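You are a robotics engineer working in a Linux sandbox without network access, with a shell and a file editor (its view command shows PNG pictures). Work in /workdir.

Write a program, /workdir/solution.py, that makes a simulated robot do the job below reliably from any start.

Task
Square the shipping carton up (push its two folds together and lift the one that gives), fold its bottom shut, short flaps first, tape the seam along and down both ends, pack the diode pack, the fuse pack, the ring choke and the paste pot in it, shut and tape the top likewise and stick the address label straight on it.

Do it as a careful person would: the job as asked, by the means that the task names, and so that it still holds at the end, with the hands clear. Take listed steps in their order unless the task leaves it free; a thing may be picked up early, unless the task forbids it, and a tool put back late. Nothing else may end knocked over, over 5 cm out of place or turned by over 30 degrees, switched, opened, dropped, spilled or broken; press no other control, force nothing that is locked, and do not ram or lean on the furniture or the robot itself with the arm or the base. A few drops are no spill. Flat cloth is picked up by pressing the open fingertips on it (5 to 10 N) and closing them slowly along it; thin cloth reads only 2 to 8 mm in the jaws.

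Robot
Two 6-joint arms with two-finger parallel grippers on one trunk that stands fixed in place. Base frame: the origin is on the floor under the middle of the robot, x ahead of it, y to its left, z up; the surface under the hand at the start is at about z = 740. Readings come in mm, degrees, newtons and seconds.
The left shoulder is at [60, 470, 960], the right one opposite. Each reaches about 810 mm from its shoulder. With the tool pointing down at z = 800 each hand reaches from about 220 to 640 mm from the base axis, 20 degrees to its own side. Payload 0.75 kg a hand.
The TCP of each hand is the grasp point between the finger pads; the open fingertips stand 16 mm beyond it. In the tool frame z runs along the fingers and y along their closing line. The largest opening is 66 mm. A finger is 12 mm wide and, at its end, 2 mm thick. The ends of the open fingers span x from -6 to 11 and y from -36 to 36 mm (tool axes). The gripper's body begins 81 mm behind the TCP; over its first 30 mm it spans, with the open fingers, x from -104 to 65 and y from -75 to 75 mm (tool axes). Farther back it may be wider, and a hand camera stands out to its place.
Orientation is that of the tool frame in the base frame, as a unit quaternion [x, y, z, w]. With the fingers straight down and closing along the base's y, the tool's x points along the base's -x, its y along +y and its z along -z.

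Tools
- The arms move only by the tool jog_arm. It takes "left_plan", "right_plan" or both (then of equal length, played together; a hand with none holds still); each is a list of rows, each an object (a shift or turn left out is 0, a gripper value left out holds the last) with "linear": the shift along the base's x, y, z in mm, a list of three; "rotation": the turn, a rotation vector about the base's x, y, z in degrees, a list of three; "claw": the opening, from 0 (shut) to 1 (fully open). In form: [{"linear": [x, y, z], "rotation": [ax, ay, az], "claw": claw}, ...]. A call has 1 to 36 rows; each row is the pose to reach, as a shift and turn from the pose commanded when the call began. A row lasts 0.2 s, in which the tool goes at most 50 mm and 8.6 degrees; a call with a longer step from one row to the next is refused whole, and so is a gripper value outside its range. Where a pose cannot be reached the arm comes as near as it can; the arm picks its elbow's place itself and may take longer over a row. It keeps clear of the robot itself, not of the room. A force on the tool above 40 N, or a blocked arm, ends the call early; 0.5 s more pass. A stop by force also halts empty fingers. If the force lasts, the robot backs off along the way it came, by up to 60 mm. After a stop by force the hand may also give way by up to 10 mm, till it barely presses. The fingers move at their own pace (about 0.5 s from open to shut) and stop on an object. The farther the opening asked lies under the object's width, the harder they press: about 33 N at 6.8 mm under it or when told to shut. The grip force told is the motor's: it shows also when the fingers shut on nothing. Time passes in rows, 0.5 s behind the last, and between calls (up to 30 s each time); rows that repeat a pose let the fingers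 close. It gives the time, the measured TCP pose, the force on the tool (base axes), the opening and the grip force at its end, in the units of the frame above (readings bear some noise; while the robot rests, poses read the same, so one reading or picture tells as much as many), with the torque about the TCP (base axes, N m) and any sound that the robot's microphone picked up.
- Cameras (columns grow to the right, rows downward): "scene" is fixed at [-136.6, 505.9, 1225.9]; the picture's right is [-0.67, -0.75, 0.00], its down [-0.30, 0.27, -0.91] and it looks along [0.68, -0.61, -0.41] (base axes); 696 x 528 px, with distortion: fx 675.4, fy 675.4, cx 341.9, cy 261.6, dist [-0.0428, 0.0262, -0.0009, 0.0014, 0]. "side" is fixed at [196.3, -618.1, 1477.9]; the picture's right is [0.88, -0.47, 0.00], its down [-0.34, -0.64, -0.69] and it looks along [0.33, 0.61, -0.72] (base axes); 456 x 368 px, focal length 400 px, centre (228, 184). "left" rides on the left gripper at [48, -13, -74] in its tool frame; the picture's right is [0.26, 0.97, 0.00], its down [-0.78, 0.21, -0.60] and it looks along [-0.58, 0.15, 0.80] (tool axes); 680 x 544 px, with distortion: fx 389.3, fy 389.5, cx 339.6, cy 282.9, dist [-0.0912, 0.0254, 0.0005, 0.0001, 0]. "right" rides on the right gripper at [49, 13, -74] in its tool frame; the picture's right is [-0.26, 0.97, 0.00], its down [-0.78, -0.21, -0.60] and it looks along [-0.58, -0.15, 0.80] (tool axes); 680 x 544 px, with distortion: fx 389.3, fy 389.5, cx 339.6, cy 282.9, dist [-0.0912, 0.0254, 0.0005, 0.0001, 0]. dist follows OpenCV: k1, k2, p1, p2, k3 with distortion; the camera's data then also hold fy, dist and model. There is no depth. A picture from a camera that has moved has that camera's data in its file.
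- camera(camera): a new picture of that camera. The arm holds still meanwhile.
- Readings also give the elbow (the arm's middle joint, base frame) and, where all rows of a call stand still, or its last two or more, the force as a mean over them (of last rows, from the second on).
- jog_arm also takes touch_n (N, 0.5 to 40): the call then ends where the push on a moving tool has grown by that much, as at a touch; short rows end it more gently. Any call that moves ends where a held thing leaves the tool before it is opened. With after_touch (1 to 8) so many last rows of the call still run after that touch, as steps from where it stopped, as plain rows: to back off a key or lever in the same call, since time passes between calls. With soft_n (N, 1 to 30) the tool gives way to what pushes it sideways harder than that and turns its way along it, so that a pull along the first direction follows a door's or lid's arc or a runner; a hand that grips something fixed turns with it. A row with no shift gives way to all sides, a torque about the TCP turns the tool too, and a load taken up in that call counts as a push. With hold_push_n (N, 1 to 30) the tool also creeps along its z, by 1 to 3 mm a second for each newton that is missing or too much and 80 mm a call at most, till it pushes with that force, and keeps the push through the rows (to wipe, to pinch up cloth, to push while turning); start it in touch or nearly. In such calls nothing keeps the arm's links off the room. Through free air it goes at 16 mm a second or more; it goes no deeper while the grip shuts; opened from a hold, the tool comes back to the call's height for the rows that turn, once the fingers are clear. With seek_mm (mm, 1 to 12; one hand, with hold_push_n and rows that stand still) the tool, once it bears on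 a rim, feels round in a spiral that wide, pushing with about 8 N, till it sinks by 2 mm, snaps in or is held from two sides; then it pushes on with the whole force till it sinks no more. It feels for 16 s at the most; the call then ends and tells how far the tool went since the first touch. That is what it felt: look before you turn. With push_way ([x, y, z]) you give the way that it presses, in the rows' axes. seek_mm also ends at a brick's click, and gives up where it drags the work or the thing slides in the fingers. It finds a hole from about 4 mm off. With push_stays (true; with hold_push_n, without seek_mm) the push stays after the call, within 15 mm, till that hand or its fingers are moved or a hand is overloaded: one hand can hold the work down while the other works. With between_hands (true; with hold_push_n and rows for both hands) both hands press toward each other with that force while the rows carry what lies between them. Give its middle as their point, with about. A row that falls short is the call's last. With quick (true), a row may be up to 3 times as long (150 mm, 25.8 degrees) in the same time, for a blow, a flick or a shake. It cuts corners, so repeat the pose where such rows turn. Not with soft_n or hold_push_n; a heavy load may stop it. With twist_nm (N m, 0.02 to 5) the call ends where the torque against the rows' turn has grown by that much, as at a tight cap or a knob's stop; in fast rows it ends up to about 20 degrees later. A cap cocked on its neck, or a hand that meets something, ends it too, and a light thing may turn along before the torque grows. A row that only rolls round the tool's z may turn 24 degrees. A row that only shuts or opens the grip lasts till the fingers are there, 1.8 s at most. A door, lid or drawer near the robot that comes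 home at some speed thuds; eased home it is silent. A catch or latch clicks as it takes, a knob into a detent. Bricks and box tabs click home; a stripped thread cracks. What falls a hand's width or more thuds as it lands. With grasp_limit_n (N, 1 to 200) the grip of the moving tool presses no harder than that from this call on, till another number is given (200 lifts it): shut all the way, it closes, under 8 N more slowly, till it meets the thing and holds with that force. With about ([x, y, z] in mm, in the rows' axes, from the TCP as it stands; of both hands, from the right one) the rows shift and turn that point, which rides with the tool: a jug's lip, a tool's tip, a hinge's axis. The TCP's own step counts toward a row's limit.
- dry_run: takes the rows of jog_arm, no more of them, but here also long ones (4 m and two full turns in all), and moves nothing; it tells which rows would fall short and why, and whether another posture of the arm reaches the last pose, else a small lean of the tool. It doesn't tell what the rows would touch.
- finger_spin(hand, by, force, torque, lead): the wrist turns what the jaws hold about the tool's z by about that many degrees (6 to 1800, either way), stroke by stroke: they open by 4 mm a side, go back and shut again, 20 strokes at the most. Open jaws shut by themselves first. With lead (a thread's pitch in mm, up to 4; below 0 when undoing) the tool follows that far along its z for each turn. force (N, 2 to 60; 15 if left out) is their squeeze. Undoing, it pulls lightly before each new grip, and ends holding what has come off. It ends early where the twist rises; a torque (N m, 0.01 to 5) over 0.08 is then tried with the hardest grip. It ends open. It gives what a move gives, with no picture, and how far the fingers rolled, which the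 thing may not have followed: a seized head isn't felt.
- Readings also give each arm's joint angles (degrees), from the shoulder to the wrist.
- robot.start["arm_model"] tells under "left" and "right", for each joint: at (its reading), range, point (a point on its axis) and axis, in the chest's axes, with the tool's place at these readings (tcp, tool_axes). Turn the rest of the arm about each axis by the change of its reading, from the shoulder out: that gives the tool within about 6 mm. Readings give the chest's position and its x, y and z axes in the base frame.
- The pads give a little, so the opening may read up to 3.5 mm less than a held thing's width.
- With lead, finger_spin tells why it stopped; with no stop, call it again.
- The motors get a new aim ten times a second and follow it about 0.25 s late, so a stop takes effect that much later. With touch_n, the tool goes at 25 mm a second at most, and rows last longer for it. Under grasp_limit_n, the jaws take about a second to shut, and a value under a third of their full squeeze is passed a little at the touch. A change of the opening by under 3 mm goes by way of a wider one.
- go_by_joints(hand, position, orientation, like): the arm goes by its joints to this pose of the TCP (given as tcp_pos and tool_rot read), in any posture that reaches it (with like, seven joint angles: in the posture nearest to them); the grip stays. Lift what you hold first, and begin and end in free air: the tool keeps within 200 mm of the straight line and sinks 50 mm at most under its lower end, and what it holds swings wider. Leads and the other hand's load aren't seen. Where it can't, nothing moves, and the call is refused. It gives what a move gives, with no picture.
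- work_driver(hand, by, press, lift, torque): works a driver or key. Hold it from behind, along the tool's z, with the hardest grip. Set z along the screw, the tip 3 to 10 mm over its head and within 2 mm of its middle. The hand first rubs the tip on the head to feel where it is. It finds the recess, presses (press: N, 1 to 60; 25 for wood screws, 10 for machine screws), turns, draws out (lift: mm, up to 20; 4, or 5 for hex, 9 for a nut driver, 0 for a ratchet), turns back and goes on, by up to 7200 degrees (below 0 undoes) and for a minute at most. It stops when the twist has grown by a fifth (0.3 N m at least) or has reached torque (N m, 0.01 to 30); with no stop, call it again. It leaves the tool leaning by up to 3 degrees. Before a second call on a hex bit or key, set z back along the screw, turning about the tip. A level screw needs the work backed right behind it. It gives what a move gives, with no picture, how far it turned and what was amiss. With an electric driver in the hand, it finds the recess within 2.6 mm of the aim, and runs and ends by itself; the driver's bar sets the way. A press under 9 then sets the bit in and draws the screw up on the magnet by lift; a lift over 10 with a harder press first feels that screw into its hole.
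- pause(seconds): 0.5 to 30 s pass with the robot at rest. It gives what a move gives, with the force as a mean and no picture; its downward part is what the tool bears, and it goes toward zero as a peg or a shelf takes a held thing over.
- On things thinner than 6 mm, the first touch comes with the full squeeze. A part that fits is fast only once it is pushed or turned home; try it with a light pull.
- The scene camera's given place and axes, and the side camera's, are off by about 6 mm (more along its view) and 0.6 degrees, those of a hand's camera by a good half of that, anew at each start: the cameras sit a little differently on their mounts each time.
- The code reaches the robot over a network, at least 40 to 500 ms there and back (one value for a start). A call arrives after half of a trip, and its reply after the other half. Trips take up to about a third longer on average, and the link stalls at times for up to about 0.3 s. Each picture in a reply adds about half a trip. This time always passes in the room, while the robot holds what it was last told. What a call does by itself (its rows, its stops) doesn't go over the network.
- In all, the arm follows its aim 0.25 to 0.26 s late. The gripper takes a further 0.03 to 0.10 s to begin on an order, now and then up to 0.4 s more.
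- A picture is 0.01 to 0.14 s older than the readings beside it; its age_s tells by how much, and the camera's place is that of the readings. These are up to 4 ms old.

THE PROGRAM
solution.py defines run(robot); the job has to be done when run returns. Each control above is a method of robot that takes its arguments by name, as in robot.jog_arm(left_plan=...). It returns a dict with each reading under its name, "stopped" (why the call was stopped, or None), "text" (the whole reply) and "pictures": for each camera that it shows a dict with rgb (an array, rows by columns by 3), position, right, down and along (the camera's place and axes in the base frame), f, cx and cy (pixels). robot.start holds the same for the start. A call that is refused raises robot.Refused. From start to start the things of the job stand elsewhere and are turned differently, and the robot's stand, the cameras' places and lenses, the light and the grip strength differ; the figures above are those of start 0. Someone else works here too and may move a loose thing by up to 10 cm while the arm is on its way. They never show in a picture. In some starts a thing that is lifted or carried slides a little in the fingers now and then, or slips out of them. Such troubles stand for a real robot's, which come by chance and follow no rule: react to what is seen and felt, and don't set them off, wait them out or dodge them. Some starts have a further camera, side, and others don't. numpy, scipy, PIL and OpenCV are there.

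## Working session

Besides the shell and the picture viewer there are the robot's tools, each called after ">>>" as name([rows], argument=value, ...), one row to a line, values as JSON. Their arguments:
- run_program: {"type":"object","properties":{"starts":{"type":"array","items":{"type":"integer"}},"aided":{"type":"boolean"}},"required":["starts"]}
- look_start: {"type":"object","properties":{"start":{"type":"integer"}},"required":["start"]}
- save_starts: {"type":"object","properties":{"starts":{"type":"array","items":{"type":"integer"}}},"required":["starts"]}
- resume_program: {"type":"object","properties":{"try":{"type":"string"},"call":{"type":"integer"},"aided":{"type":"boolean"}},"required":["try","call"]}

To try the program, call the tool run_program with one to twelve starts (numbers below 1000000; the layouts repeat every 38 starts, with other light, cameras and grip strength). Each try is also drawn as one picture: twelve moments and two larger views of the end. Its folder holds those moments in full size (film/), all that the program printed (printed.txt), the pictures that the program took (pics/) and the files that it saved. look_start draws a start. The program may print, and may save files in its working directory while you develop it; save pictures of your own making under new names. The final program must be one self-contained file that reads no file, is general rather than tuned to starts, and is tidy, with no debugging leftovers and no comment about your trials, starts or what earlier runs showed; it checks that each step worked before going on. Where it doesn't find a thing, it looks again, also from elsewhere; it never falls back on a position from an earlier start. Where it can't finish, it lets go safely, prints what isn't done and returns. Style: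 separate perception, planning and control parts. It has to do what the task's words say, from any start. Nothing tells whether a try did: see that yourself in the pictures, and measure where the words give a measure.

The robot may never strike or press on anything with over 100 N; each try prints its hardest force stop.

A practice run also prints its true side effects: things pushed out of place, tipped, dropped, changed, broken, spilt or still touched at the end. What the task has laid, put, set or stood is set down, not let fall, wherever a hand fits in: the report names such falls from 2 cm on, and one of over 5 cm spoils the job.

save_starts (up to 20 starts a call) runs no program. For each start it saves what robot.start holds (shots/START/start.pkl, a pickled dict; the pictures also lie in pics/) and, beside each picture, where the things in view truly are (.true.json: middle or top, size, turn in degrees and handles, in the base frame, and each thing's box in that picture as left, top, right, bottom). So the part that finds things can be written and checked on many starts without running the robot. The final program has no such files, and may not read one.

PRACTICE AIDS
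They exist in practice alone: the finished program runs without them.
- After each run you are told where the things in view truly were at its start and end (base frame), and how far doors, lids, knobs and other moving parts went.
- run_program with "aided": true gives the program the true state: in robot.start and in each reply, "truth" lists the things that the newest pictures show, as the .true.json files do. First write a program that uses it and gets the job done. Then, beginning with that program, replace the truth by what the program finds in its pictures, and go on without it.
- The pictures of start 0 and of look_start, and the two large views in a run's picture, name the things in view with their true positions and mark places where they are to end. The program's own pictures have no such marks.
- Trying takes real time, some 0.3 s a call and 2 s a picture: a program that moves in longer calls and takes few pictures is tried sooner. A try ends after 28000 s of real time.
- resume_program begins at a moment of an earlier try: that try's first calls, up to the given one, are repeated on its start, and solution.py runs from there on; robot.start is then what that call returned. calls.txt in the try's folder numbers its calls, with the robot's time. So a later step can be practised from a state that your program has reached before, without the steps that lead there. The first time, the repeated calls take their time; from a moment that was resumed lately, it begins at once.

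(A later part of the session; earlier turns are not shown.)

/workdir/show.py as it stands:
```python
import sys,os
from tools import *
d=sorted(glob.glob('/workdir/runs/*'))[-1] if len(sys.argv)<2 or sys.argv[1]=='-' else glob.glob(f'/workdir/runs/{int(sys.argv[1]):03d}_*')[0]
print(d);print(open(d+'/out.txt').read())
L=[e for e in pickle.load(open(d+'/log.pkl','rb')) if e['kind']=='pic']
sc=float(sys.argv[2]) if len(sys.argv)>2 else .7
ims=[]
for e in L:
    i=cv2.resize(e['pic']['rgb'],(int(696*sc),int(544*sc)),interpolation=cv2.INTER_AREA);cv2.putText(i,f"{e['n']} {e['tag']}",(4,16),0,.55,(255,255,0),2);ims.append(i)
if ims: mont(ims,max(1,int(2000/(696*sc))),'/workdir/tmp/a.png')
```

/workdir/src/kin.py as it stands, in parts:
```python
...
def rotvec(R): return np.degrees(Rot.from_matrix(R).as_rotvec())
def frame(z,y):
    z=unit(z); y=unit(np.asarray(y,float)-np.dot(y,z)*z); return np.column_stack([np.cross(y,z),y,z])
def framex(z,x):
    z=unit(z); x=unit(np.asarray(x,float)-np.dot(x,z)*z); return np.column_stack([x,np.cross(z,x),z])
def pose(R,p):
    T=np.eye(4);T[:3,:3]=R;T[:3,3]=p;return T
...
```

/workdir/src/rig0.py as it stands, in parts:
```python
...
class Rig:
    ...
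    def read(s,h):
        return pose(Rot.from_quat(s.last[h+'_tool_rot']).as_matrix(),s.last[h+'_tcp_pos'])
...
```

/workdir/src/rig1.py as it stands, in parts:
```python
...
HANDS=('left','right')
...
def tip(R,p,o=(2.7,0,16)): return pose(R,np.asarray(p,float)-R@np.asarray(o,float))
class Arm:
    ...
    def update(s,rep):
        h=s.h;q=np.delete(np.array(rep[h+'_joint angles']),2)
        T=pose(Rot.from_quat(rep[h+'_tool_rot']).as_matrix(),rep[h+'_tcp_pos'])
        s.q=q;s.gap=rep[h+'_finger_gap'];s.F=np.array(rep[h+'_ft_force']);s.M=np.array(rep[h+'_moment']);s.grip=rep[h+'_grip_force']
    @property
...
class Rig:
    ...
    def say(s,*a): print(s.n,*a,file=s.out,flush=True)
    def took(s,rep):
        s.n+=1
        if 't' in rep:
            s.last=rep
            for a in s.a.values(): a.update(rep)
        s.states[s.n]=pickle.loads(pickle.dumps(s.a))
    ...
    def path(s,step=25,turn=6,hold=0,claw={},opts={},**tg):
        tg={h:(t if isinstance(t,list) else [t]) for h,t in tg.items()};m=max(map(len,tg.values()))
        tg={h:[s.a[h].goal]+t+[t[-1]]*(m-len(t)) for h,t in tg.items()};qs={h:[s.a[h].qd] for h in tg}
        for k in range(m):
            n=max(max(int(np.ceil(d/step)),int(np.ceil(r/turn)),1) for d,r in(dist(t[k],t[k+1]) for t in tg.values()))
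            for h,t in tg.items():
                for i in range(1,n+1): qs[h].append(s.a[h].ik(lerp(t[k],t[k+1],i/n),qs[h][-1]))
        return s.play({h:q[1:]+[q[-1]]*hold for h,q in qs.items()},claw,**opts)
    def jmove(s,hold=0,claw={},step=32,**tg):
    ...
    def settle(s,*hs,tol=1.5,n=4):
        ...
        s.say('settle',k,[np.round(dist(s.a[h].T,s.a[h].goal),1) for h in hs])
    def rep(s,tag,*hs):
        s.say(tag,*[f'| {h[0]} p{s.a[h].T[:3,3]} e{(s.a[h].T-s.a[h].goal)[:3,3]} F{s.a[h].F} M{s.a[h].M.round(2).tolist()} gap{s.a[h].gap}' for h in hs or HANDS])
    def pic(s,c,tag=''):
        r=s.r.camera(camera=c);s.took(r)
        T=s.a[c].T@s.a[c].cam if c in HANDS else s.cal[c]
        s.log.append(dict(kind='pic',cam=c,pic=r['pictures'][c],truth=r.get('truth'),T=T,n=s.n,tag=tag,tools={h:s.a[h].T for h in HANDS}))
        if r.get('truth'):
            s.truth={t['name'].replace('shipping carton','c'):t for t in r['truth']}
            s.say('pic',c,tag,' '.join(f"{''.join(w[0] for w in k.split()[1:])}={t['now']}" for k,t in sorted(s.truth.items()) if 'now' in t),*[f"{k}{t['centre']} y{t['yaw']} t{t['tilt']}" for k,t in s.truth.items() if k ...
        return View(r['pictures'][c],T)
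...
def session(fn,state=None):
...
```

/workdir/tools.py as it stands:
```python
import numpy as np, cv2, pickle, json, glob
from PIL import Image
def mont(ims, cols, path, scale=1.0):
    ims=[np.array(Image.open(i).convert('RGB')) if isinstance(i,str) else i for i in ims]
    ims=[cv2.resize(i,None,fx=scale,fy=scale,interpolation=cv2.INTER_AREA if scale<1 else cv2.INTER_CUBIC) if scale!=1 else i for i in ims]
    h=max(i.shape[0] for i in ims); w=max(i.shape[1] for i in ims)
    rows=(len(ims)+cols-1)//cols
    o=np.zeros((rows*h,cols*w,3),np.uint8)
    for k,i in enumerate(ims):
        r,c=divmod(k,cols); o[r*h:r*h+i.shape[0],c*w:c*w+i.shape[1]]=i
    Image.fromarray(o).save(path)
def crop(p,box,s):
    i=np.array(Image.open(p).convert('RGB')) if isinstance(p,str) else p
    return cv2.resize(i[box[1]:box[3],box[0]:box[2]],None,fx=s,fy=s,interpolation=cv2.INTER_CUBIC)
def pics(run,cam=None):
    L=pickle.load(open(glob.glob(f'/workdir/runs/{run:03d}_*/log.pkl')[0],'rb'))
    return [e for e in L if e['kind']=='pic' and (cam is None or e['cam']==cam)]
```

```bash
cd /workdir; python3 - <<'E'
import re
s=open('src/rig1.py').read()
s=s.replace("""    def rep(s,tag,*hs):
""","""    def tr(s):
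        T={t['name'].replace('shipping carton','c'):t for t in s.last.get('truth') or []};s.truth=T
        return ' '.join(f"{''.join(w[0] for w in k.split()[1:])}={t['now']}" for k,t in sorted(T.items()) if 'now' in t and abs(t['now'])>.4 and k not in('c back wall','c right wall'))+''.join(f" {k}{t['centre']}y{t['yaw']}t{t['tilt']}" for k,t in T.items() if k in s.watch)
    watch=('c',)
    def rep(s,tag,*hs):
""").replace("gap{s.a[h].gap}' for h in hs or HANDS])","gap{s.a[h].gap}' for h in hs or HANDS],s.tr())")
open('src/rig1.py','w').write(s)
E
cat > solution.py <<'E'
import sys; sys.path.insert(0,'/workdir/src')
from rig1 import *
sn=lambda a:np.sin(np.radians(a));cs=lambda a:np.cos(np.radians(a))
def job(g):
    C=pose(Rz(-80),[478,-99,742]);u,w,z=C[:3,:3].T
    P=lambda a,b,c:app(C,[a,b,c])
    RL=frame(u*sn(25)-z*cs(25),-u); RR=frame(-u*sn(25)-z*cs(25),-u)
    g.jmove(left=tip(RL,P(-120,0,120)),right=tip(RR,P(252,0,120)),claw={'left':0,'right':0})
    g.path(left=tip(RL,P(-120,0,20)),right=tip(RR,P(252,0,20)));g.settle('left','right');g.rep('above')
    g.pic('scene')
    g.path(left=tip(RL,P(-120,0,-2)),right=tip(RR,P(252,0,-1)),step=8);g.rep('down')
    g.path(left=tip(RL,P(-100,0,-2)),right=tip(RR,P(240,0,-1)),step=8);g.rep('in')
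    g.pic('left');g.pic('right')
    for d in(15,30,40,50):
        g.path(left=tip(RL,P(-100+d*.45,0,-2)),right=tip(RR,P(240-d,0,0)),step=8);g.rep(f'in{d}')
    g.pic('scene');g.pic('left');g.pic('right')
run=session(job)
E
```

```text
(no output)
```

>>> run_program(starts=[0], aided=true)

```text
start 0: the program ran to its end; ended at 13 s after 14 calls; force stops 0; side effects: parcel is still touched; parcel right is still touched; parcel back is still touched; picture: runs/009_start0/film.png
truly, at the start (base frame, mm): shipping carton middle [476.0, -103.0, 742.0], turned -80.0 degrees; diode pack middle [593.0, 246.0, 759.0], turned -83.0 degrees; shipping carton inside top [437.0, -110.0, 813.0], turned -80.0 degrees; fuse pack middle [604.0, 150.0, 760.0], turned -83.0 degrees; ring choke middle [517.0, 240.0, 756.0], turned -83.0 degrees; paste pot middle [528.0, 146.0, 760.0], turned -83.0 degrees; address label middle [344.0, 214.0, 815.0], turned -93.0 degrees; label feeder middle [370.0, 213.0, 777.0], turned -93.0 degrees; shipping carton left bottom flap middle [395.0, -87.0, 748.0], turned to 0.0 degrees (shut 90.0, open 0.0); shipping carton front bottom flap middle [396.0, -117.0, 742.0], turned to 0.0 degrees (shut 90.0, open 0.0); shipping carton left wall middle [471.0, -74.0, 748.0], turned to 2.0 degrees (shut 90.0, open 0.0); shipping carton back bottom flap middle [419.0, -255.0, 751.0], turned to 0.0 degrees (shut 90.0, open 0.0); goods tray middle [560.0, 200.0, 746.0], turned -83.0 degrees; shipping carton left top flap middle [548.0, -61.0, 748.0], turned to 0.0 degrees (shut 90.0, open 0.0); shipping carton right bottom flap middle [428.0, -284.0, 744.0], turned to -0.0 degrees (shut 90.0, open 0.0); shipping carton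 back wall middle [499.0, -241.0, 751.0], turned to 178.0 degrees (shut 90.0, open 0.0)
truly, at the end (base frame, mm): shipping carton middle [490.0, -108.0, 742.0], turned -84.0 degrees; diode pack middle [593.0, 246.0, 759.0], turned -83.0 degrees; shipping carton inside top [451.0, -113.0, 814.0], turned -84.0 degrees; fuse pack middle [604.0, 150.0, 760.0], turned -83.0 degrees; ring choke middle [517.0, 240.0, 756.0], turned -83.0 degrees; paste pot middle [528.0, 146.0, 760.0], turned -83.0 degrees; address label middle [344.0, 214.0, 815.0], turned -93.0 degrees; shipping carton left wall middle [487.0, -79.0, 748.0], turned to 2.0 degrees (shut 90.0, open 0.0); shipping carton right wall middle [509.0, -278.0, 744.0], turned to 2.0 degrees (shut 90.0, open 0.0); shipping carton left top flap middle [564.0, -70.0, 748.0], turned to 0.0 degrees (shut 90.0, open 0.0); shipping carton back wall middle [506.0, -248.0, 750.0], turned to 178.0 degrees (shut 90.0, open 0.0); shipping carton left bottom flap middle [410.0, -87.0, 748.0], turned to 0.0 degrees (shut 90.0, open 0.0); shipping carton right bottom flap middle [432.0, -286.0, 744.0], turned to -0.0 degrees (shut 90.0, open 0.0); red tape gun middle [465.0, -473.0, 769.0], turned 12.0 degrees; shipping carton back top flap middle [587.0, -238.0, 750.0], turned to 0.0 degrees (shut 90.0, open 0.0); shipping carton front top flap middle [571.0, -99.0, 742.0], turned to 0.0 degrees (shut 90.0, open 0.0)
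truly, parts that move: shipping carton left bottom flap turns from 90 (shut) to 0 (open) degrees: 0 at the start, 0 to 0 on the way, 0 at the end; shipping carton front bottom flap turns from 90 (shut) to 0 (open) degrees: 0 at the start, 0 to 0 on the way, 0 at the end; shipping carton left wall turns from 90 (shut) to 0 (open) degrees: 2 at the start, 2 to 2 on the way, 2 at the end; shipping carton back bottom flap turns from 90 (shut) to 0 (open) degrees: 0 at the start, 0 to 0 on the way, 0 at the end; shipping carton left top flap turns from 90 (shut) to 0 (open) degrees: 0 at the start, 0 to 0 on the way, 0 at the end; shipping carton right bottom flap turns from 90 (shut) to 0 (open) degrees: -0 at the start, -0 to -0 on the way, -0 at the end; shipping carton back wall turns from 90 (shut) to 0 (open) degrees: 178 at the start, 178 to 178 on the way, 178 at the end; shipping carton back top flap turns from 90 (shut) to 0 (open) degrees: 0 at the start, 0 to 0 on the way, 0 at the end
```

```bash
cd /workdir; python3 show.py
```

```text
/workdir/runs/009_start0
2 settle 0 [array([0.8, 0.2]), array([0.5, 0.6])]
2 above | l p[457.9  26.6 776.2] e[-0.7  0.3 -0.3] F[ 1.2 -1.1  3.7] M[0.17, 0.1, -0.14] gap0.0 | r p[ 526.  -353.7  776.5] e[ 0.4 -0.3  0. ] F[ 0.3 -0.4  3.3] M[-0.07, 0.24, 0.13] gap0.0 lw=2.0 c[476.0, -103.0, 742.0]y-80.0t0
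3 pic scene  bbf=0.0 btf=0.0 bw=178.0 ftf=0.0 lbf=0.0 ltf=0.0 lw=2.0 rbf=-0.0 c[476.0, -103.0, 742.0] y-80.0 t0 red tape gun[466.0, -466.0, 769.0] y15.0 t0
4 down | l p[460.2  26.3 757.2] e[1.5 0.  2.7] F[-5.2  4.8  5.1] M[0.17, 0.22, -0.13] gap0.0 | r p[ 527.4 -344.1  763.8] e[1.8 9.2 8.3] F[-7.9  1.9 13.2] M[-0.62, 0.23, 0.0] gap0.0 lw=2.0 c[476.0, -103.0, 742.0]y-80.0t0
5 in | l p[465.6  10.9 756.8] e[3.5 4.3 2.3] F[-9.9 12.6  5.4] M[-0.14, -0.08, 0.07] gap0.0 | r p[ 529.1 -344.   763.4] e[ 5.6 -2.4  7.9] F[ 2.6 -1.7  6.3] M[-0.66, 0.11, -0.02] gap0.0 lw=2.0 c[476.0, -103.0, 742.0]y-80.0t0
6 pic left  btf=0.0 bw=178.0 fbf=0.0 ftf=0.0 lbf=0.0 ltf=0.0 lw=2.0 rbf=-0.0 c[476.0, -104.0, 742.0] y-80.0 t0 red tape gun[463.0, -465.0, 772.0] y13.0 t9
7 pic right  btf=0.0 bw=178.0 ftf=0.0 lbf=0.0 ltf=0.0 lw=2.0 rbf=-0.0 rw=2.0 c[476.0, -104.0, 742.0] y-80.0 t0 red tape gun[463.0, -465.0, 772.0] y13.0 t9
8 in15 | l p[470.9   7.3 756.9] e[7.6 7.4 2.4] F[-12.3  15.4   7.9] M[-0.1, -0.05, 0.03] gap0.0 | r p[ 528.8 -342.2  761.9] e[  7.9 -15.4   5.4] F[ 7.7 -5.1 -0.6] M[0.08, 0.23, 0.03] gap0.0 lw=2.0 c[480.0, -107.0, 742.0]y-82.0t0
9 in30 | l p[476.    6.6 757.4] e[11.5 13.3  2.9] F[-14.5  20.6  10. ] M[-0.11, 0.05, -0.05] gap0.0 | r p[ 530.  -343.7  760.3] e[ 11.7 -31.7   3.8] F[  9.4 -10.2   0.6] M[0.04, 0.19, 0.09] gap0.0 lw=2.0 c[483.0, -108.0, 742.0]y-82.0t0
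10 in40 | l p[479.    5.8 757.3] e[13.8 16.9  2.8] F[-15.   23.   11.2] M[0.03, -0.03, -0.08] gap0.0 | r p[ 530.7 -344.7  758.7] e[ 14.1 -42.5   2.2] F[ 10.  -11.7   0.4] M[-0.05, 0.15, 0.15] gap0.0 lw=2.0 c[485.0, -109.0, 742.0]y-83.0t0
11 in50 | l p[485.3   6.6 756.2] e[19.3 22.2  1.7] F[-16.2  26.   13.7] M[0.02, 0.11, -0.14] gap0.0 | r p[ 531.6 -345.2  758.4] e[ 16.8 -52.9   1.9] F[  2.  -16.5   1.6] M[0.06, 0.19, 0.0] gap0.0 lw=2.0 c[490.0, -108.0, 742.0]y-84.0t0
12 pic scene  btf=0.0 bw=178.0 ftf=0.0 lbf=0.0 ltf=0.0 lw=2.0 rbf=-0.0 rw=2.0 c[490.0, -108.0, 742.0] y-84.0 t0 red tape gun[465.0, -473.0, 769.0] y12.0 t0
13 pic left  btf=0.0 bw=178.0 ftf=0.0 lbf=0.0 ltf=0.0 lw=2.0 rbf=-0.0 rw=2.0 c[490.0, -108.0, 742.0] y-84.0 t0 red tape gun[465.0, -473.0, 769.0] y12.0 t0
14 pic right  btf=0.0 bw=178.0 ftf=0.0 lbf=0.0 ltf=0.0 lw=2.0 rbf=-0.0 rw=2.0 c[490.0, -108.0, 742.0] y-84.0 t0 red tape gun[465.0, -473.0, 769.0] y12.0 t0
```

View /workdir/tmp/a.png

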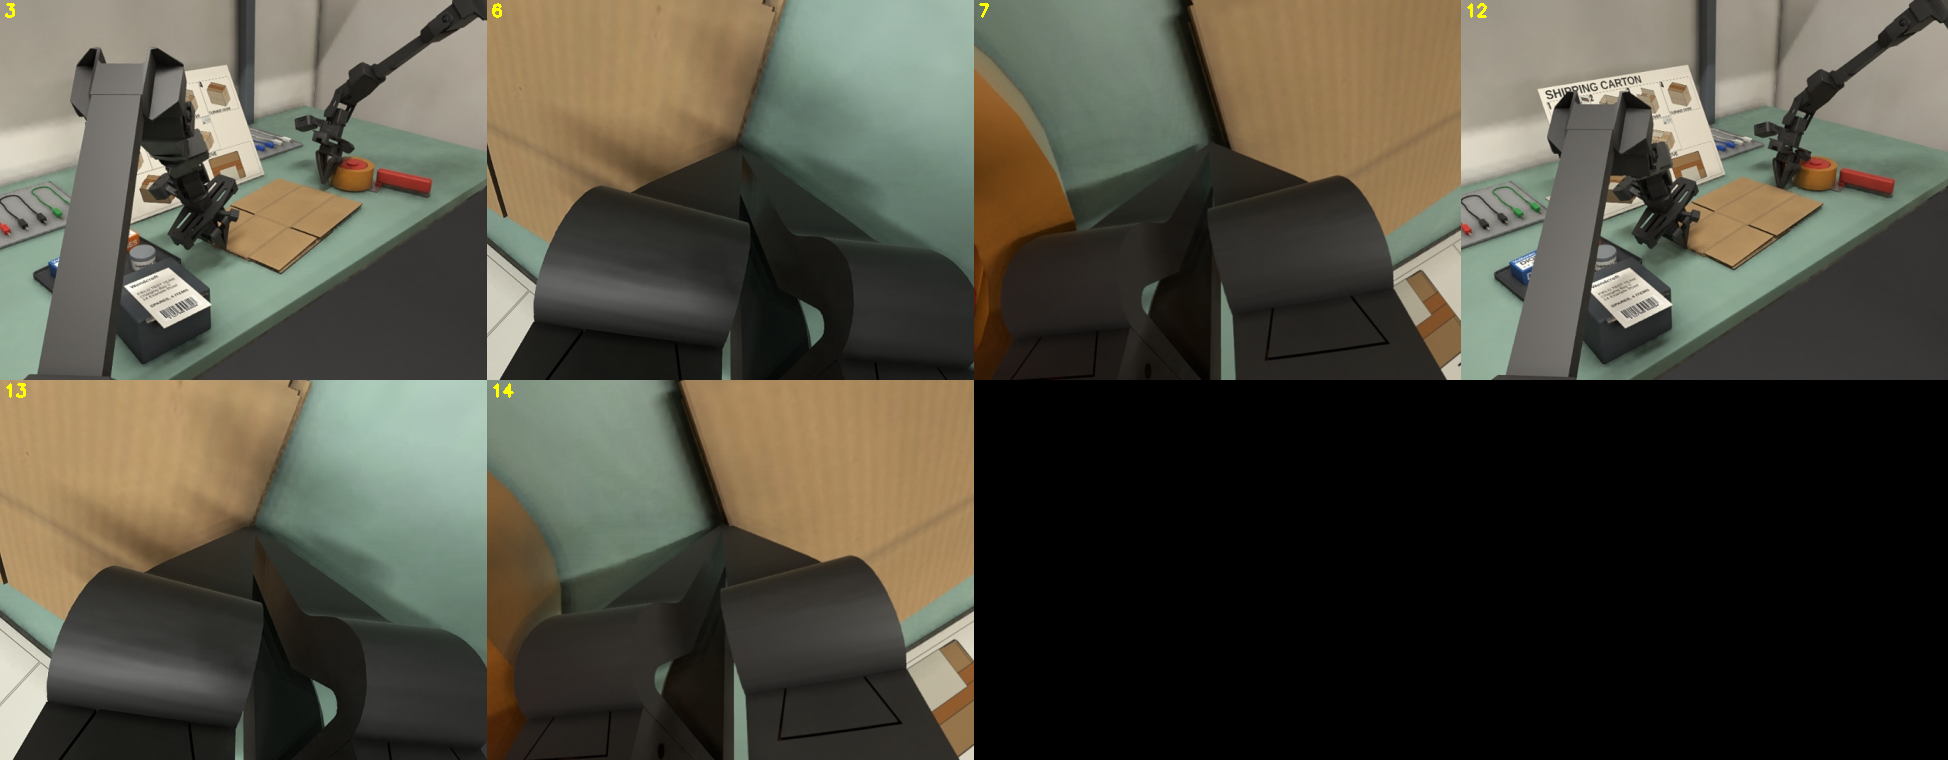

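```bash
cd /workdir; cat >> src/rig1.py <<'E'
sn=lambda a:np.sin(np.radians(a));cs=lambda a:np.cos(np.radians(a))
Z=np.array([0,0,1.])
def raw(g,n=5,**kw):
    hs=kw.pop('hands',HANDS)
    rep=g.r.jog_arm(**{h+'_plan':[{}]*n for h in hs},**kw);g.took(rep)
    g.say('!!',[l for l in rep['text'].split('\n') if not l.startswith(('t:','left_','right_','chest','left joints','right joints'))])
E
cat > solution.py <<'E'
import sys; sys.path.insert(0,'/workdir/src')
from rig1 import *
def job(g):
    C=pose(Rz(-80),[478,-99,742]);u,w,z=C[:3,:3].T
    P=lambda a,b,c:app(C,[a,b,c])
    RL=framex(u*sn(25)-z*cs(25),-u); RR=framex(-u*sn(8)-z*cs(8),-u)
    g.jmove(right=tip(RR,P(254,0,120)),claw={'right':.7})
    g.path(right=tip(RR,P(254,0,20)));g.settle('right');g.rep('above')
    g.pic('scene')
    g.path(right=tip(RR,P(254,0,1)),step=8);g.rep('down')
    g.path(right=tip(RR,P(200,0,1)),step=8);g.rep('pushed')
    g.path(right=tip(RR,P(215,0,60)),step=18);g.rep('up')
    g.pic('scene')
    g.path(right=tip(RR,P(60,0,30)),step=18);g.settle('right')
    for h in(12,8,4,0,-5):
        g.path(right=tip(RR,P(60,0,h)),step=3,hold=1);g.rep(f'press{h}','right')
    g.path(right=tip(RR,P(60,0,40)),step=18,hold=3);g.rep('free','right')
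    g.path(right=tip(RR,P(60,0,40)),step=18,hold=13);g.rep('free','right')
run=session(job)
E
```

```text
(no output)
```

>>> run_program(starts=[0], aided=true)

```text
start 0: the program ran to its end; ended at 29 s after 19 calls; force stops 0; side effects: none; picture: runs/010_start0/film.png
truly, at the start (base frame, mm): shipping carton middle [476.0, -103.0, 742.0], turned -80.0 degrees; diode pack middle [593.0, 246.0, 759.0], turned -83.0 degrees; shipping carton inside top [437.0, -110.0, 813.0], turned -80.0 degrees; fuse pack middle [604.0, 150.0, 760.0], turned -83.0 degrees; ring choke middle [517.0, 240.0, 756.0], turned -83.0 degrees; paste pot middle [528.0, 146.0, 760.0], turned -83.0 degrees; address label middle [344.0, 214.0, 815.0], turned -93.0 degrees; label feeder middle [370.0, 213.0, 777.0], turned -93.0 degrees; shipping carton left bottom flap middle [395.0, -87.0, 748.0], turned to 0.0 degrees (shut 90.0, open 0.0); shipping carton front bottom flap middle [396.0, -117.0, 742.0], turned to 0.0 degrees (shut 90.0, open 0.0); shipping carton left wall middle [471.0, -74.0, 748.0], turned to 2.0 degrees (shut 90.0, open 0.0); shipping carton back bottom flap middle [419.0, -255.0, 751.0], turned to 0.0 degrees (shut 90.0, open 0.0); goods tray middle [560.0, 200.0, 746.0], turned -83.0 degrees; shipping carton left top flap middle [548.0, -61.0, 748.0], turned to 0.0 degrees (shut 90.0, open 0.0); shipping carton right bottom flap middle [428.0, -284.0, 744.0], turned to -0.0 degrees (shut 90.0, open 0.0); shipping carton back wall middle [499.0, -241.0, 751.0], turned to 178.0 degrees (shut 90.0, open 0.0)
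truly, at the end (base frame, mm): shipping carton middle [474.0, -61.0, 742.0], turned -82.0 degrees; diode pack middle [593.0, 246.0, 759.0], turned -83.0 degrees; shipping carton inside top [435.0, -67.0, 813.0], turned -82.0 degrees; fuse pack middle [604.0, 150.0, 760.0], turned -83.0 degrees; ring choke middle [517.0, 240.0, 756.0], turned -83.0 degrees; paste pot middle [528.0, 146.0, 760.0], turned -83.0 degrees; address label middle [344.0, 214.0, 815.0], turned -93.0 degrees; shipping carton back wall middle [494.0, -200.0, 751.0], turned to 178.0 degrees (shut 90.0, open 0.0); shipping carton back bottom flap middle [414.0, -211.0, 751.0], turned to 0.0 degrees (shut 90.0, open 0.0); shipping carton back top flap middle [575.0, -188.0, 751.0], turned to 0.0 degrees (shut 90.0, open 0.0); shipping carton right bottom flap middle [422.0, -241.0, 744.0], turned to 0.1 degrees (shut 90.0, open 0.0); shipping carton front bottom flap middle [394.0, -73.0, 742.0], turned to 0.0 degrees (shut 90.0, open 0.0); shipping carton left wall middle [470.0, -31.0, 748.0], turned to 2.0 degrees (shut 90.0, open 0.0); shipping carton front top flap middle [555.0, -49.0, 742.0], turned to 0.0 degrees (shut 90.0, open 0.0); shipping carton left bottom flap middle [393.0, -43.0, 748.0], turned to 0.0 degrees (shut 90.0, open 0.0); shipping carton left top flap middle [546.0, -20.0, 748.0], turned to 0.0 degrees (shut 90.0, open 0.0)
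truly, parts that move: shipping carton left bottom flap turns from 90 (shut) to 0 (open) degrees: 0 at the start, 0 to 0 on the way, 0 at the end; shipping carton front bottom flap turns from 90 (shut) to 0 (open) degrees: 0 at the start, 0 to 0 on the way, 0 at the end; shipping carton left wall turns from 90 (shut) to 0 (open) degrees: 2 at the start, 2 to 2 on the way, 2 at the end; shipping carton back bottom flap turns from 90 (shut) to 0 (open) degrees: 0 at the start, 0 to 0 on the way, 0 at the end; shipping carton left top flap turns from 90 (shut) to 0 (open) degrees: 0 at the start, 0 to 0 on the way, 0 at the end; shipping carton right bottom flap turns from 90 (shut) to 0 (open) degrees: -0 at the start, -0 to 0.1 on the way, 0.1 at the end; shipping carton back wall turns from 90 (shut) to 0 (open) degrees: 178 at the start, 178 to 178 on the way, 178 at the end; shipping carton back top flap turns from 90 (shut) to 0 (open) degrees: 0 at the start, 0 to 0 on the way, 0 at the end
```

```bash
cd /workdir; python3 show.py
```

```text
/workdir/runs/010_start0
5 settle 3 [array([1.3, 0.1])]
5 above | l p[ 306.4  186.4 1060.7] e[-0.5 -0.4  0. ] F[ 0.2 -0.5  0.4] M[0.0, 0.06, 0.0] gap65.9 | r p[ 522.4 -352.9  776.8] e[-0.5  1.  -0.6] F[2.4 1.3 0.9] M[-0.04, -0.26, 0.08] gap46.0 lw=2.0 c[476.0, -103.0, 742.0]y-80.0t0
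6 pic scene  bbf=0.0 btf=0.0 bw=178.0 fbf=0.0 ftf=0.0 lw=2.0 rbf=-0.0 c[476.0, -103.0, 742.0] y-80.0 t0 red tape gun[466.0, -466.0, 769.0] y15.0 t0
7 down | l p[ 306.2  186.7 1060.2] e[-0.7 -0.2 -0.5] F[ 0.4 -0.2  0.8] M[-0.02, 0.06, -0.02] gap65.9 | r p[ 520.8 -354.4  757.8] e[-2.1 -0.4 -0.6] F[-3.8 -0.6  5.6] M[-0.16, 0.18, 0.03] gap45.9 lw=2.0 c[476.0, -103.0, 742.0]y-80.0t0
8 pushed | l p[ 306.2  186.7 1060.2] e[-0.7 -0.2 -0.5] F[ 0.9 -0.6  0.6] M[-0.02, 0.03, 0.0] gap65.9 | r p[ 514.1 -300.8  758. ] e[ 0.6  0.  -0.4] F[-8.4 -3.3  2.7] M[-0.04, -0.07, 0.06] gap46.0 lw=2.0 c[473.0, -61.0, 742.0]y-81.0t0
9 up | l p[ 306.2  186.7 1060.2] e[-0.7 -0.2 -0.5] F[-0.3  0.9  0.8] M[-0.04, 0.04, -0.02] gap65.9 | r p[ 515.3 -314.5  817. ] e[-0.9  1.1 -0.4] F[ 1.5  1.  -6. ] M[0.12, -0.2, -0.05] gap46.0 lw=2.0 c[473.0, -61.0, 742.0]y-81.0t0
10 pic scene  bbf=0.0 btf=0.0 bw=178.0 fbf=0.0 ftf=0.0 lw=2.0 rbf=-0.0 c[473.0, -61.0, 742.0] y-81.0 t0 red tape gun[466.0, -466.0, 769.0] y15.0 t0
12 settle 1 [array([0.5, 0.2])]
13 press12 | r p[ 490.2 -164.6  769.5] e[ 0.9 -1.7  0. ] F[2.6 1.4 4.8] M[-0.23, 0.24, 0.06] gap46.1 lw=2.0 c[473.0, -61.0, 744.0]y-81.0t1
14 press8 | r p[ 490.2 -164.3  769.1] e[ 0.9 -1.4  3.6] F[ 1.  -0.6 10. ] M[-0.23, 0.37, 0.07] gap46.1 lw=2.0 c[473.0, -61.0, 745.0]y-81.0t2
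15 press4 | r p[ 490.6 -164.2  768.7] e[ 1.3 -1.3  7.2] F[-1.6 -1.6 15.6] M[-0.25, 0.62, 0.13] gap46.5 lw=2.0 c[474.0, -61.0, 745.0]y-81.0t2
16 press0 | r p[ 491.1 -163.6  768.7] e[ 1.8 -0.7 11.3] F[-3.7 -4.4 18.5] M[-0.28, 0.7, 0.09] gap47.0 lw=2.0 c[474.0, -60.0, 745.0]y-81.0t2
17 press-5 | r p[ 492.3 -163.4  768.9] e[ 3.  -0.5 16.4] F[-10.   -7.8  25.8] M[-0.26, 0.82, 0.15] gap47.1 lw=2.0 c[475.0, -60.0, 745.0]y-81.0t2
18 free | r p[ 488.8 -164.2  795.7] e[-0.5 -1.3 -1.8] F[ 0.6  0.3 -6. ] M[0.15, -0.25, -0.04] gap45.7 lw=2.0 c[474.0, -61.0, 742.0]y-82.0t0
19 free | r p[ 489.5 -163.7  797.1] e[ 0.3 -0.8 -0.4] F[ 1.7  1.4 -4.9] M[0.14, -0.2, -0.05] gap45.7 lw=2.0 c[474.0, -61.0, 742.0]y-82.0t0
```

```bash
cd /workdir
python3 - <<'E'
s=open('/workdir/src/rig1.py').read()
s=s.replace("""        s.q=q;s.gap""","""        J=jac(h,q);T0=fk(h,q);e=np.r_[(T[:3,3]-T0[:3,3])/1000,np.radians(rotvec(T[:3,:3]@T0[:3,:3].T))];W=np.array([1e4]*3+[700]*3)
        q=q+np.degrees(np.linalg.solve((J.T*W**2)@J+np.eye(6)*2000**2,(J.T*W**2)@e))
        s.q=q;s.gap""")
open('/workdir/src/rig1.py','w').write(s)
E
cat > solution.py <<'E'
import sys; sys.path.insert(0,'/workdir/src')
from rig1 import *
def cframe(g):
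    t=g.truth['c'];return pose(Rz(t['yaw']),[t['centre'][0]+2,t['centre'][1]+4,742])
def job(g):
    g.tr();C=cframe(g);u,w,z=C[:3,:3].T
    P=lambda a,b,c:app(C,[a,b,c])
    RL=framex(u*sn(20)-z*cs(20),-u); RR=framex(-u*sn(17)-z*cs(17),-u)
    oL=(-2,0,16);oR=(8,0,16)
    g.jmove(left=tip(RL,P(-112,10,120),oL),right=tip(RR,P(250,10,100),oR),claw={'left':.6,'right':.6})
    g.path(left=tip(RL,P(-112,10,20),oL),right=tip(RR,P(250,10,20),oR));g.settle('left','right');g.rep('above')
    g.path(left=tip(RL,P(-112,10,-5),oL),right=tip(RR,P(250,10,-5),oR),step=4,hold=1);g.rep('table')
    zl=app(g.L.T,oL)[2]-742-3.4;zr=app(g.R.T,oR)[2]-742-2.9;g.say(zl,zr)
    for hl,hr in((3.5,8.4),(3.5,10),(4.5,7),(4.5,9)):
        C=cframe(g);u,w,z=C[:3,:3].T
        RL=framex(u*sn(20)-z*cs(20),-u); RR=framex(-u*sn(17)-z*cs(17),-u)
        g.path(left=tip(RL,P(-110,10,zl+hl+8),oL),right=tip(RR,P(248,10,zr+hr+8),oR),step=14)
        g.path(left=tip(RL,P(-108,10,zl+hl),oL),right=tip(RR,P(246,10,zr+hr),oR),step=4);g.settle('left','right',tol=.7,n=3)
        g.path(left=tip(RL,P(-98,10,zl+hl),oL),right=tip(RR,P(236,10,zr+hr),oR),step=4)
        g.say('h',app(g.L.T,oL)[2]-742-zl,app(g.R.T,oR)[2]-742-zr);g.rep('touch')
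        if hr==8.4: g.pic('left');g.pic('right')
        for d in(25,48):
            g.path(left=tip(RL,P(-100+d*.45,10,zl+hl),oL),right=tip(RR,P(240-d,10+d*.2,zr+hr+d*.1),oR),step=8,hold=2);g.rep(f'in{d}')
            g.say('h',app(g.L.T,oL)[2]-742-zl,app(g.R.T,oR)[2]-742-zr)
        g.path(left=tip(RL,P(-110,10,zl+hl),oL),right=tip(RR,P(248,10,zr+hr),oR),step=14);g.tr()
run=session(job,(10,19))
E
```

```text
(no output)
```

>>> resume_program(try="010_start0", call=19, aided=true)

```text
start 0: the program ran to its end; ended at 49 s after 14 calls; force stops 0; side effects: parcel back is still touched; picture: runs/011_start0/film.png
truly, at the start (base frame, mm): shipping carton middle [476.0, -103.0, 742.0], turned -80.0 degrees; diode pack middle [593.0, 246.0, 759.0], turned -83.0 degrees; shipping carton inside top [437.0, -110.0, 813.0], turned -80.0 degrees; fuse pack middle [604.0, 150.0, 760.0], turned -83.0 degrees; ring choke middle [517.0, 240.0, 756.0], turned -83.0 degrees; paste pot middle [528.0, 146.0, 760.0], turned -83.0 degrees; address label middle [344.0, 214.0, 815.0], turned -93.0 degrees; label feeder middle [370.0, 213.0, 777.0], turned -93.0 degrees; shipping carton left bottom flap middle [395.0, -87.0, 748.0], turned to 0.0 degrees (shut 90.0, open 0.0); shipping carton front bottom flap middle [396.0, -117.0, 742.0], turned to 0.0 degrees (shut 90.0, open 0.0); shipping carton left wall middle [471.0, -74.0, 748.0], turned to 2.0 degrees (shut 90.0, open 0.0); shipping carton back bottom flap middle [419.0, -255.0, 751.0], turned to 0.0 degrees (shut 90.0, open 0.0); goods tray middle [560.0, 200.0, 746.0], turned -83.0 degrees; shipping carton left top flap middle [548.0, -61.0, 748.0], turned to 0.0 degrees (shut 90.0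, open 0.0); shipping carton right bottom flap middle [428.0, -284.0, 744.0], turned to -0.0 degrees (shut 90.0, open 0.0); shipping carton back wall middle [499.0, -241.0, 751.0], turned to 178.0 degrees (shut 90.0, open 0.0)
truly, at the end (base frame, mm): shipping carton middle [497.0, -123.0, 745.0], turned -89.0 degrees; diode pack middle [593.0, 246.0, 759.0], turned -83.0 degrees; shipping carton inside top [457.0, -127.0, 817.0], turned -89.0 degrees; fuse pack middle [604.0, 150.0, 760.0], turned -83.0 degrees; ring choke middle [517.0, 240.0, 756.0], turned -83.0 degrees; paste pot middle [528.0, 146.0, 760.0], turned -83.0 degrees; address label middle [344.0, 214.0, 815.0], turned -93.0 degrees; shipping carton back wall middle [500.0, -263.0, 749.0], turned to 178.0 degrees (shut 90.0, open 0.0); shipping carton back top flap middle [581.0, -261.0, 749.0], turned to 0.0 degrees (shut 90.0, open 0.0); shipping carton right bottom flap middle [423.0, -295.0, 742.0], turned to 0.1 degrees (shut 90.0, open 0.0); shipping carton back bottom flap middle [419.0, -266.0, 749.0], turned to 0.0 degrees (shut 90.0, open 0.0); red tape gun middle [466.0, -466.0, 769.0], turned 15.0 degrees; shipping carton left wall middle [496.0, -94.0, 753.0], turned to 2.0 degrees (shut 90.0, open 0.0); shipping carton left bottom flap middle [418.0, -95.0, 753.0], turned to 0.0 degrees (shut 90.0, open 0.0); shipping carton left top flap middle [573.0, -92.0, 753.0], turned to 0.0 degrees (shut 90.0, open 0.0); shipping carton front bottom flap middle [415.0, -125.0, 745.0], turned to 0.1 degrees (shut 90.0, open 0.0)
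truly, parts that move: shipping carton left bottom flap turns from 90 (shut) to 0 (open) degrees: 0 at the start, 0 to 0 on the way, 0 at the end; shipping carton front bottom flap turns from 90 (shut) to 0 (open) degrees: 0 at the start, 0 to 0.1 on the way, 0.1 at the end; shipping carton left wall turns from 90 (shut) to 0 (open) degrees: 2 at the start, 2 to 2 on the way, 2 at the end; shipping carton back bottom flap turns from 90 (shut) to 0 (open) degrees: 0 at the start, 0 to 0 on the way, 0 at the end; shipping carton left top flap turns from 90 (shut) to 0 (open) degrees: 0 at the start, 0 to 0 on the way, 0 at the end; shipping carton right bottom flap turns from 90 (shut) to 0 (open) degrees: -0 at the start, -0 to 0.1 on the way, 0.1 at the end; shipping carton back wall turns from 90 (shut) to 0 (open) degrees: 178 at the start, 178 to 178 on the way, 178 at the end; shipping carton back top flap turns from 90 (shut) to 0 (open) degrees: 0 at the start, 0 to 0 on the way, 0 at the end
```

```bash
cd /workdir; python3 show.py
```

```text
/workdir/runs/011_start0
21 settle 0 [array([1.3, 0.3]), array([1.4, 0.6])]
21 above | l p[466.1  61.7 775.9] e[-1.2  0.1 -0.5] F[ 1.6 -0.4  3.6] M[0.18, 0.17, -0.13] gap40.0 | r p[ 519.9 -317.4  775.8] e[-0.6 -1.1  0.8] F[ 0.8 -0.1  3.7] M[-0.08, 0.24, 0.13] gap40.0 lw=2.0 c[472.0, -62.0, 742.0]y-82.0t0
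22 table | l p[468.5  63.3 759.4] e[1.2 1.8 8.1] F[-16.6  14.6  16.5] M[0.3, -0.14, 0.21] gap39.1 | r p[ 520.  -317.4  756.7] e[-0.4 -1.   6.7] F[-17.6  -4.8  17. ] M[-0.09, -0.32, -0.03] gap38.2 lw=2.0 c[472.0, -62.0, 742.0]y-82.0t0
22 -0.31011382310568925 -1.0984543707441161
27 settle 2 [array([1.4, 0.4]), array([0.6, 0.2])]
28 h 3.7460262019059427 10.936000939904511
28 touch | l p[472.5  53.6 759.9] e[3.2 5.9 0.3] F[-12.1  14.    7.6] M[-0.07, -0.19, 0.14] gap39.8 | r p[ 521.  -303.5  764.9] e[ 2.6 -1.   2.6] F[-4.4 -2.1 -0.3] M[0.09, 0.31, -0.01] gap39.9 lw=2.0 c[473.0, -62.0, 742.0]y-82.0t0
29 pic left  bbf=0.0 btf=0.0 bw=178.0 fbf=0.0 ftf=0.0 lbf=0.0 ltf=0.0 lw=2.0 rbf=0.1 c[473.0, -62.0, 742.0] y-82.0 t0
30 pic right  bbf=0.0 btf=0.0 bw=178.0 fbf=0.0 ftf=0.0 lbf=0.0 ltf=0.0 lw=2.0 rbf=0.1 c[473.0, -62.0, 742.0] y-82.0 t0
31 in25 | l p[478.9  49.5 759.9] e[ 8.4 10.9  0.4] F[-12.7  16.5   8.8] M[-0.02, -0.09, -0.04] gap39.9 | r p[ 528.6 -299.7  767.6] e[  8.2 -18.6   2.9] F[-7.9 -7.5  4.8] M[-0.01, -0.15, 0.07] gap40.1 lw=2.0 c[478.0, -66.0, 742.0]y-83.0t0
31 h 3.803266591919987 13.679279036937851
32 in48 | l p[473.3  27.8 759.9] e[ 1.4 -0.5  0.3] F[-11.6  11.2   4.1] M[-0.11, -0.24, 0.02] gap40.2 | r p[ 522.5 -257.4  769.6] e[0.7 0.2 2.6] F[-9.9 -3.2  1.9] M[-0.01, -0.28, -0.01] gap40.2 lw=2.0 c[477.0, -88.0, 742.0]y-82.0t0
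32 h 3.8004857058699826 15.78564947376699
33 Traceback (most recent call last):
  File "/workdir/src/rig1.py", line 116, in run
    try: fn(g)
         ~~^^^
  File "solution.py", line 17, in job
    g.path(left=tip(RL,P(-110,10,zl+hl+8),oL),right=tip(RR,P(248,10,zr+hr+8),oR),step=14)
    ~~~~~~^^^^^^^^^^^^^^^^^^^^^^^^^^^^^^^^^^^^^^^^^^^^^^^^^^^^^^^^^^^^^^^^^^^^^^^^^^^^^^^
  File "/workdir/src/rig1.py", line 74, in path
    for i in range(1,n+1): qs[h].append(s.a[h].ik(lerp(t[k],t[k+1],i/n),qs[h][-1]))
                                        ~~~~~~~~~^^^^^^^^^^^^^^^^^^^^^^^^^^^^^^^^^
  File "/workdir/src/rig1.py", line 30, in ik
    if q is None: raise RuntimeError(f'no ik {s.h} {T[:3,3]} {T[:3,2]}')
                  ^^^^^^^^^^^^^^^^^^^^^^^^^^^^^^^^^^^^^^^^^^^^^^^^^^^^^^
RuntimeError: no ik left [507.   -1.5 767.5] [ 0.  -0.3 -0.9]
```

```bash
cd /workdir; cat > solution.py <<'E'
import sys; sys.path.insert(0,'/workdir/src')
from rig1 import *
def cframe(g):
    t=g.truth['c'];return pose(Rz(t['yaw']),[t['centre'][0]+2,t['centre'][1]+4,742])
def job(g):
    g.tr();C=cframe(g);u,w,z=C[:3,:3].T
    P=lambda a,b,c:app(C,[a,b,c])
    RL=framex(u*sn(24)-z*cs(24),-u); RR=framex(-u*sn(19)-z*cs(19),-u)
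    oL=(-2,0,16);oR=(8,0,16);zl,zr=-.3,-1.1
    def where():
        K=cframe(g);a=app(inv(K)@g.L.T,oL);b=app(inv(K)@g.R.T,oR);g.say('tips',a-[0,0,zl],b-[0,0,zr])
    for hl,hr in((3.5,7),(4.5,8.5),(5.5,5.5)):
        C=cframe(g);u,w,z=C[:3,:3].T
        g.path(left=tip(RL,P(-112,0,zl+hl+8),oL),right=tip(RR,P(250,0,zr+hr+8),oR),step=14)
        g.path(left=tip(RL,P(-110,0,zl+hl),oL),right=tip(RR,P(248,0,zr+hr),oR),step=4);g.settle('left','right',tol=.7,n=3)
        g.path(left=tip(RL,P(-102,0,zl+hl),oL),right=tip(RR,P(234,0,zr+hr-2),oR),step=4)
        g.tr();where()
        for d in(25,48):
            g.path(left=tip(RL,P(-102+d*.45,-d*.3,zl+hl),oL),right=tip(RR,P(240-d,-d*.15,zr+hr-2),oR),step=8,hold=2);g.rep(f'in{d}');where()
        if hr==7: g.pic('left');g.pic('right')
        g.path(left=tip(RL,P(-102+d*.45,-d*.3,zl+hl),oL),right=tip(RR,P(240-d,-d*.15,zr+hr+15),oR),step=4,hold=2);g.rep(f'lift');where()
        g.path(left=tip(RL,P(-110,0,zl+hl),oL),right=tip(RR,P(250,0,zr+hr),oR),step=14);g.tr()
run=session(job,(11,22))
E
```

```text
(no output)
```

>>> resume_program(try="011_start0", call=22, aided=true)

```text
start 0: the program ran to its end; ended at 80 s after 32 calls; force stops 1, the hardest at 40 N; side effects: none; picture: runs/012_start0/film.png
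truly, at the start (base frame, mm): shipping carton middle [476.0, -103.0, 742.0], turned -80.0 degrees; diode pack middle [593.0, 246.0, 759.0], turned -83.0 degrees; shipping carton inside top [437.0, -110.0, 813.0], turned -80.0 degrees; fuse pack middle [604.0, 150.0, 760.0], turned -83.0 degrees; ring choke middle [517.0, 240.0, 756.0], turned -83.0 degrees; paste pot middle [528.0, 146.0, 760.0], turned -83.0 degrees; address label middle [344.0, 214.0, 815.0], turned -93.0 degrees; label feeder middle [370.0, 213.0, 777.0], turned -93.0 degrees; shipping carton left bottom flap middle [395.0, -87.0, 748.0], turned to 0.0 degrees (shut 90.0, open 0.0); shipping carton front bottom flap middle [396.0, -117.0, 742.0], turned to 0.0 degrees (shut 90.0, open 0.0); shipping carton left wall middle [471.0, -74.0, 748.0], turned to 2.0 degrees (shut 90.0, open 0.0); shipping carton back bottom flap middle [419.0, -255.0, 751.0], turned to 0.0 degrees (shut 90.0, open 0.0); goods tray middle [560.0, 200.0, 746.0], turned -83.0 degrees; shipping carton left top flap middle [548.0, -61.0, 748.0], turned to 0.0 degrees (shut 90.0, open 0.0); shipping carton right bottom flap middle [428.0, -284.0, 744.0], turned to -0.0 degrees (shut 90.0, open 0.0); shipping carton back wall middle [499.0, -241.0, 751.0], turned to 178.0 degrees (shut 90.0, open 0.0)
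truly, at the end (base frame, mm): shipping carton middle [466.0, -62.0, 742.0], turned -84.0 degrees; diode pack middle [593.0, 246.0, 759.0], turned -83.0 degrees; shipping carton inside top [427.0, -66.0, 813.0], turned -84.0 degrees; fuse pack middle [604.0, 150.0, 760.0], turned -83.0 degrees; ring choke middle [517.0, 240.0, 756.0], turned -83.0 degrees; paste pot middle [528.0, 146.0, 760.0], turned -83.0 degrees; address label middle [344.0, 214.0, 815.0], turned -93.0 degrees; shipping carton left wall middle [463.0, -32.0, 748.0], turned to 2.0 degrees (shut 90.0, open 0.0); shipping carton right wall middle [484.0, -231.0, 744.0], turned to 2.0 degrees (shut 90.0, open 0.0); shipping carton left top flap middle [540.0, -24.0, 748.0], turned to 0.0 degrees (shut 90.0, open 0.0); shipping carton left bottom flap middle [386.0, -40.0, 748.0], turned to 0.0 degrees (shut 90.0, open 0.0); shipping carton right top flap middle [561.0, -223.0, 744.0], turned to -0.0 degrees (shut 90.0, open 0.0); shipping carton back wall middle [481.0, -201.0, 751.0], turned to 178.0 degrees (shut 90.0, open 0.0); shipping carton right bottom flap middle [407.0, -239.0, 744.0], turned to 0.1 degrees (shut 90.0, open 0.0); red tape gun middle [466.0, -466.0, 769.0], turned 15.0 degrees; shipping carton front top flap middle [547.0, -53.0, 742.0], turned to 0.2 degrees (shut 90.0, open 0.0)
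truly, parts that move: shipping carton left bottom flap turns from 90 (shut) to 0 (open) degrees: 0 at the start, 0 to 0 on the way, 0 at the end; shipping carton front bottom flap turns from 90 (shut) to 0 (open) degrees: 0 at the start, 0 to 0.3 on the way, 0.3 at the end; shipping carton left wall turns from 90 (shut) to 0 (open) degrees: 2 at the start, 2 to 8.6 on the way, 2 at the end; shipping carton back bottom flap turns from 90 (shut) to 0 (open) degrees: 0 at the start, 0 to 0 on the way, 0 at the end; shipping carton left top flap turns from 90 (shut) to 0 (open) degrees: 0 at the start, 0 to 0 on the way, 0 at the end; shipping carton right bottom flap turns from 90 (shut) to 0 (open) degrees: -0 at the start, -0 to 0.1 on the way, 0.1 at the end; shipping carton back wall turns from 90 (shut) to 0 (open) degrees: 178 at the start, 171.4 to 178 on the way, 178 at the end; shipping carton back top flap turns from 90 (shut) to 0 (open) degrees: 0 at the start, 0 to 0 on the way, 0 at the end
```

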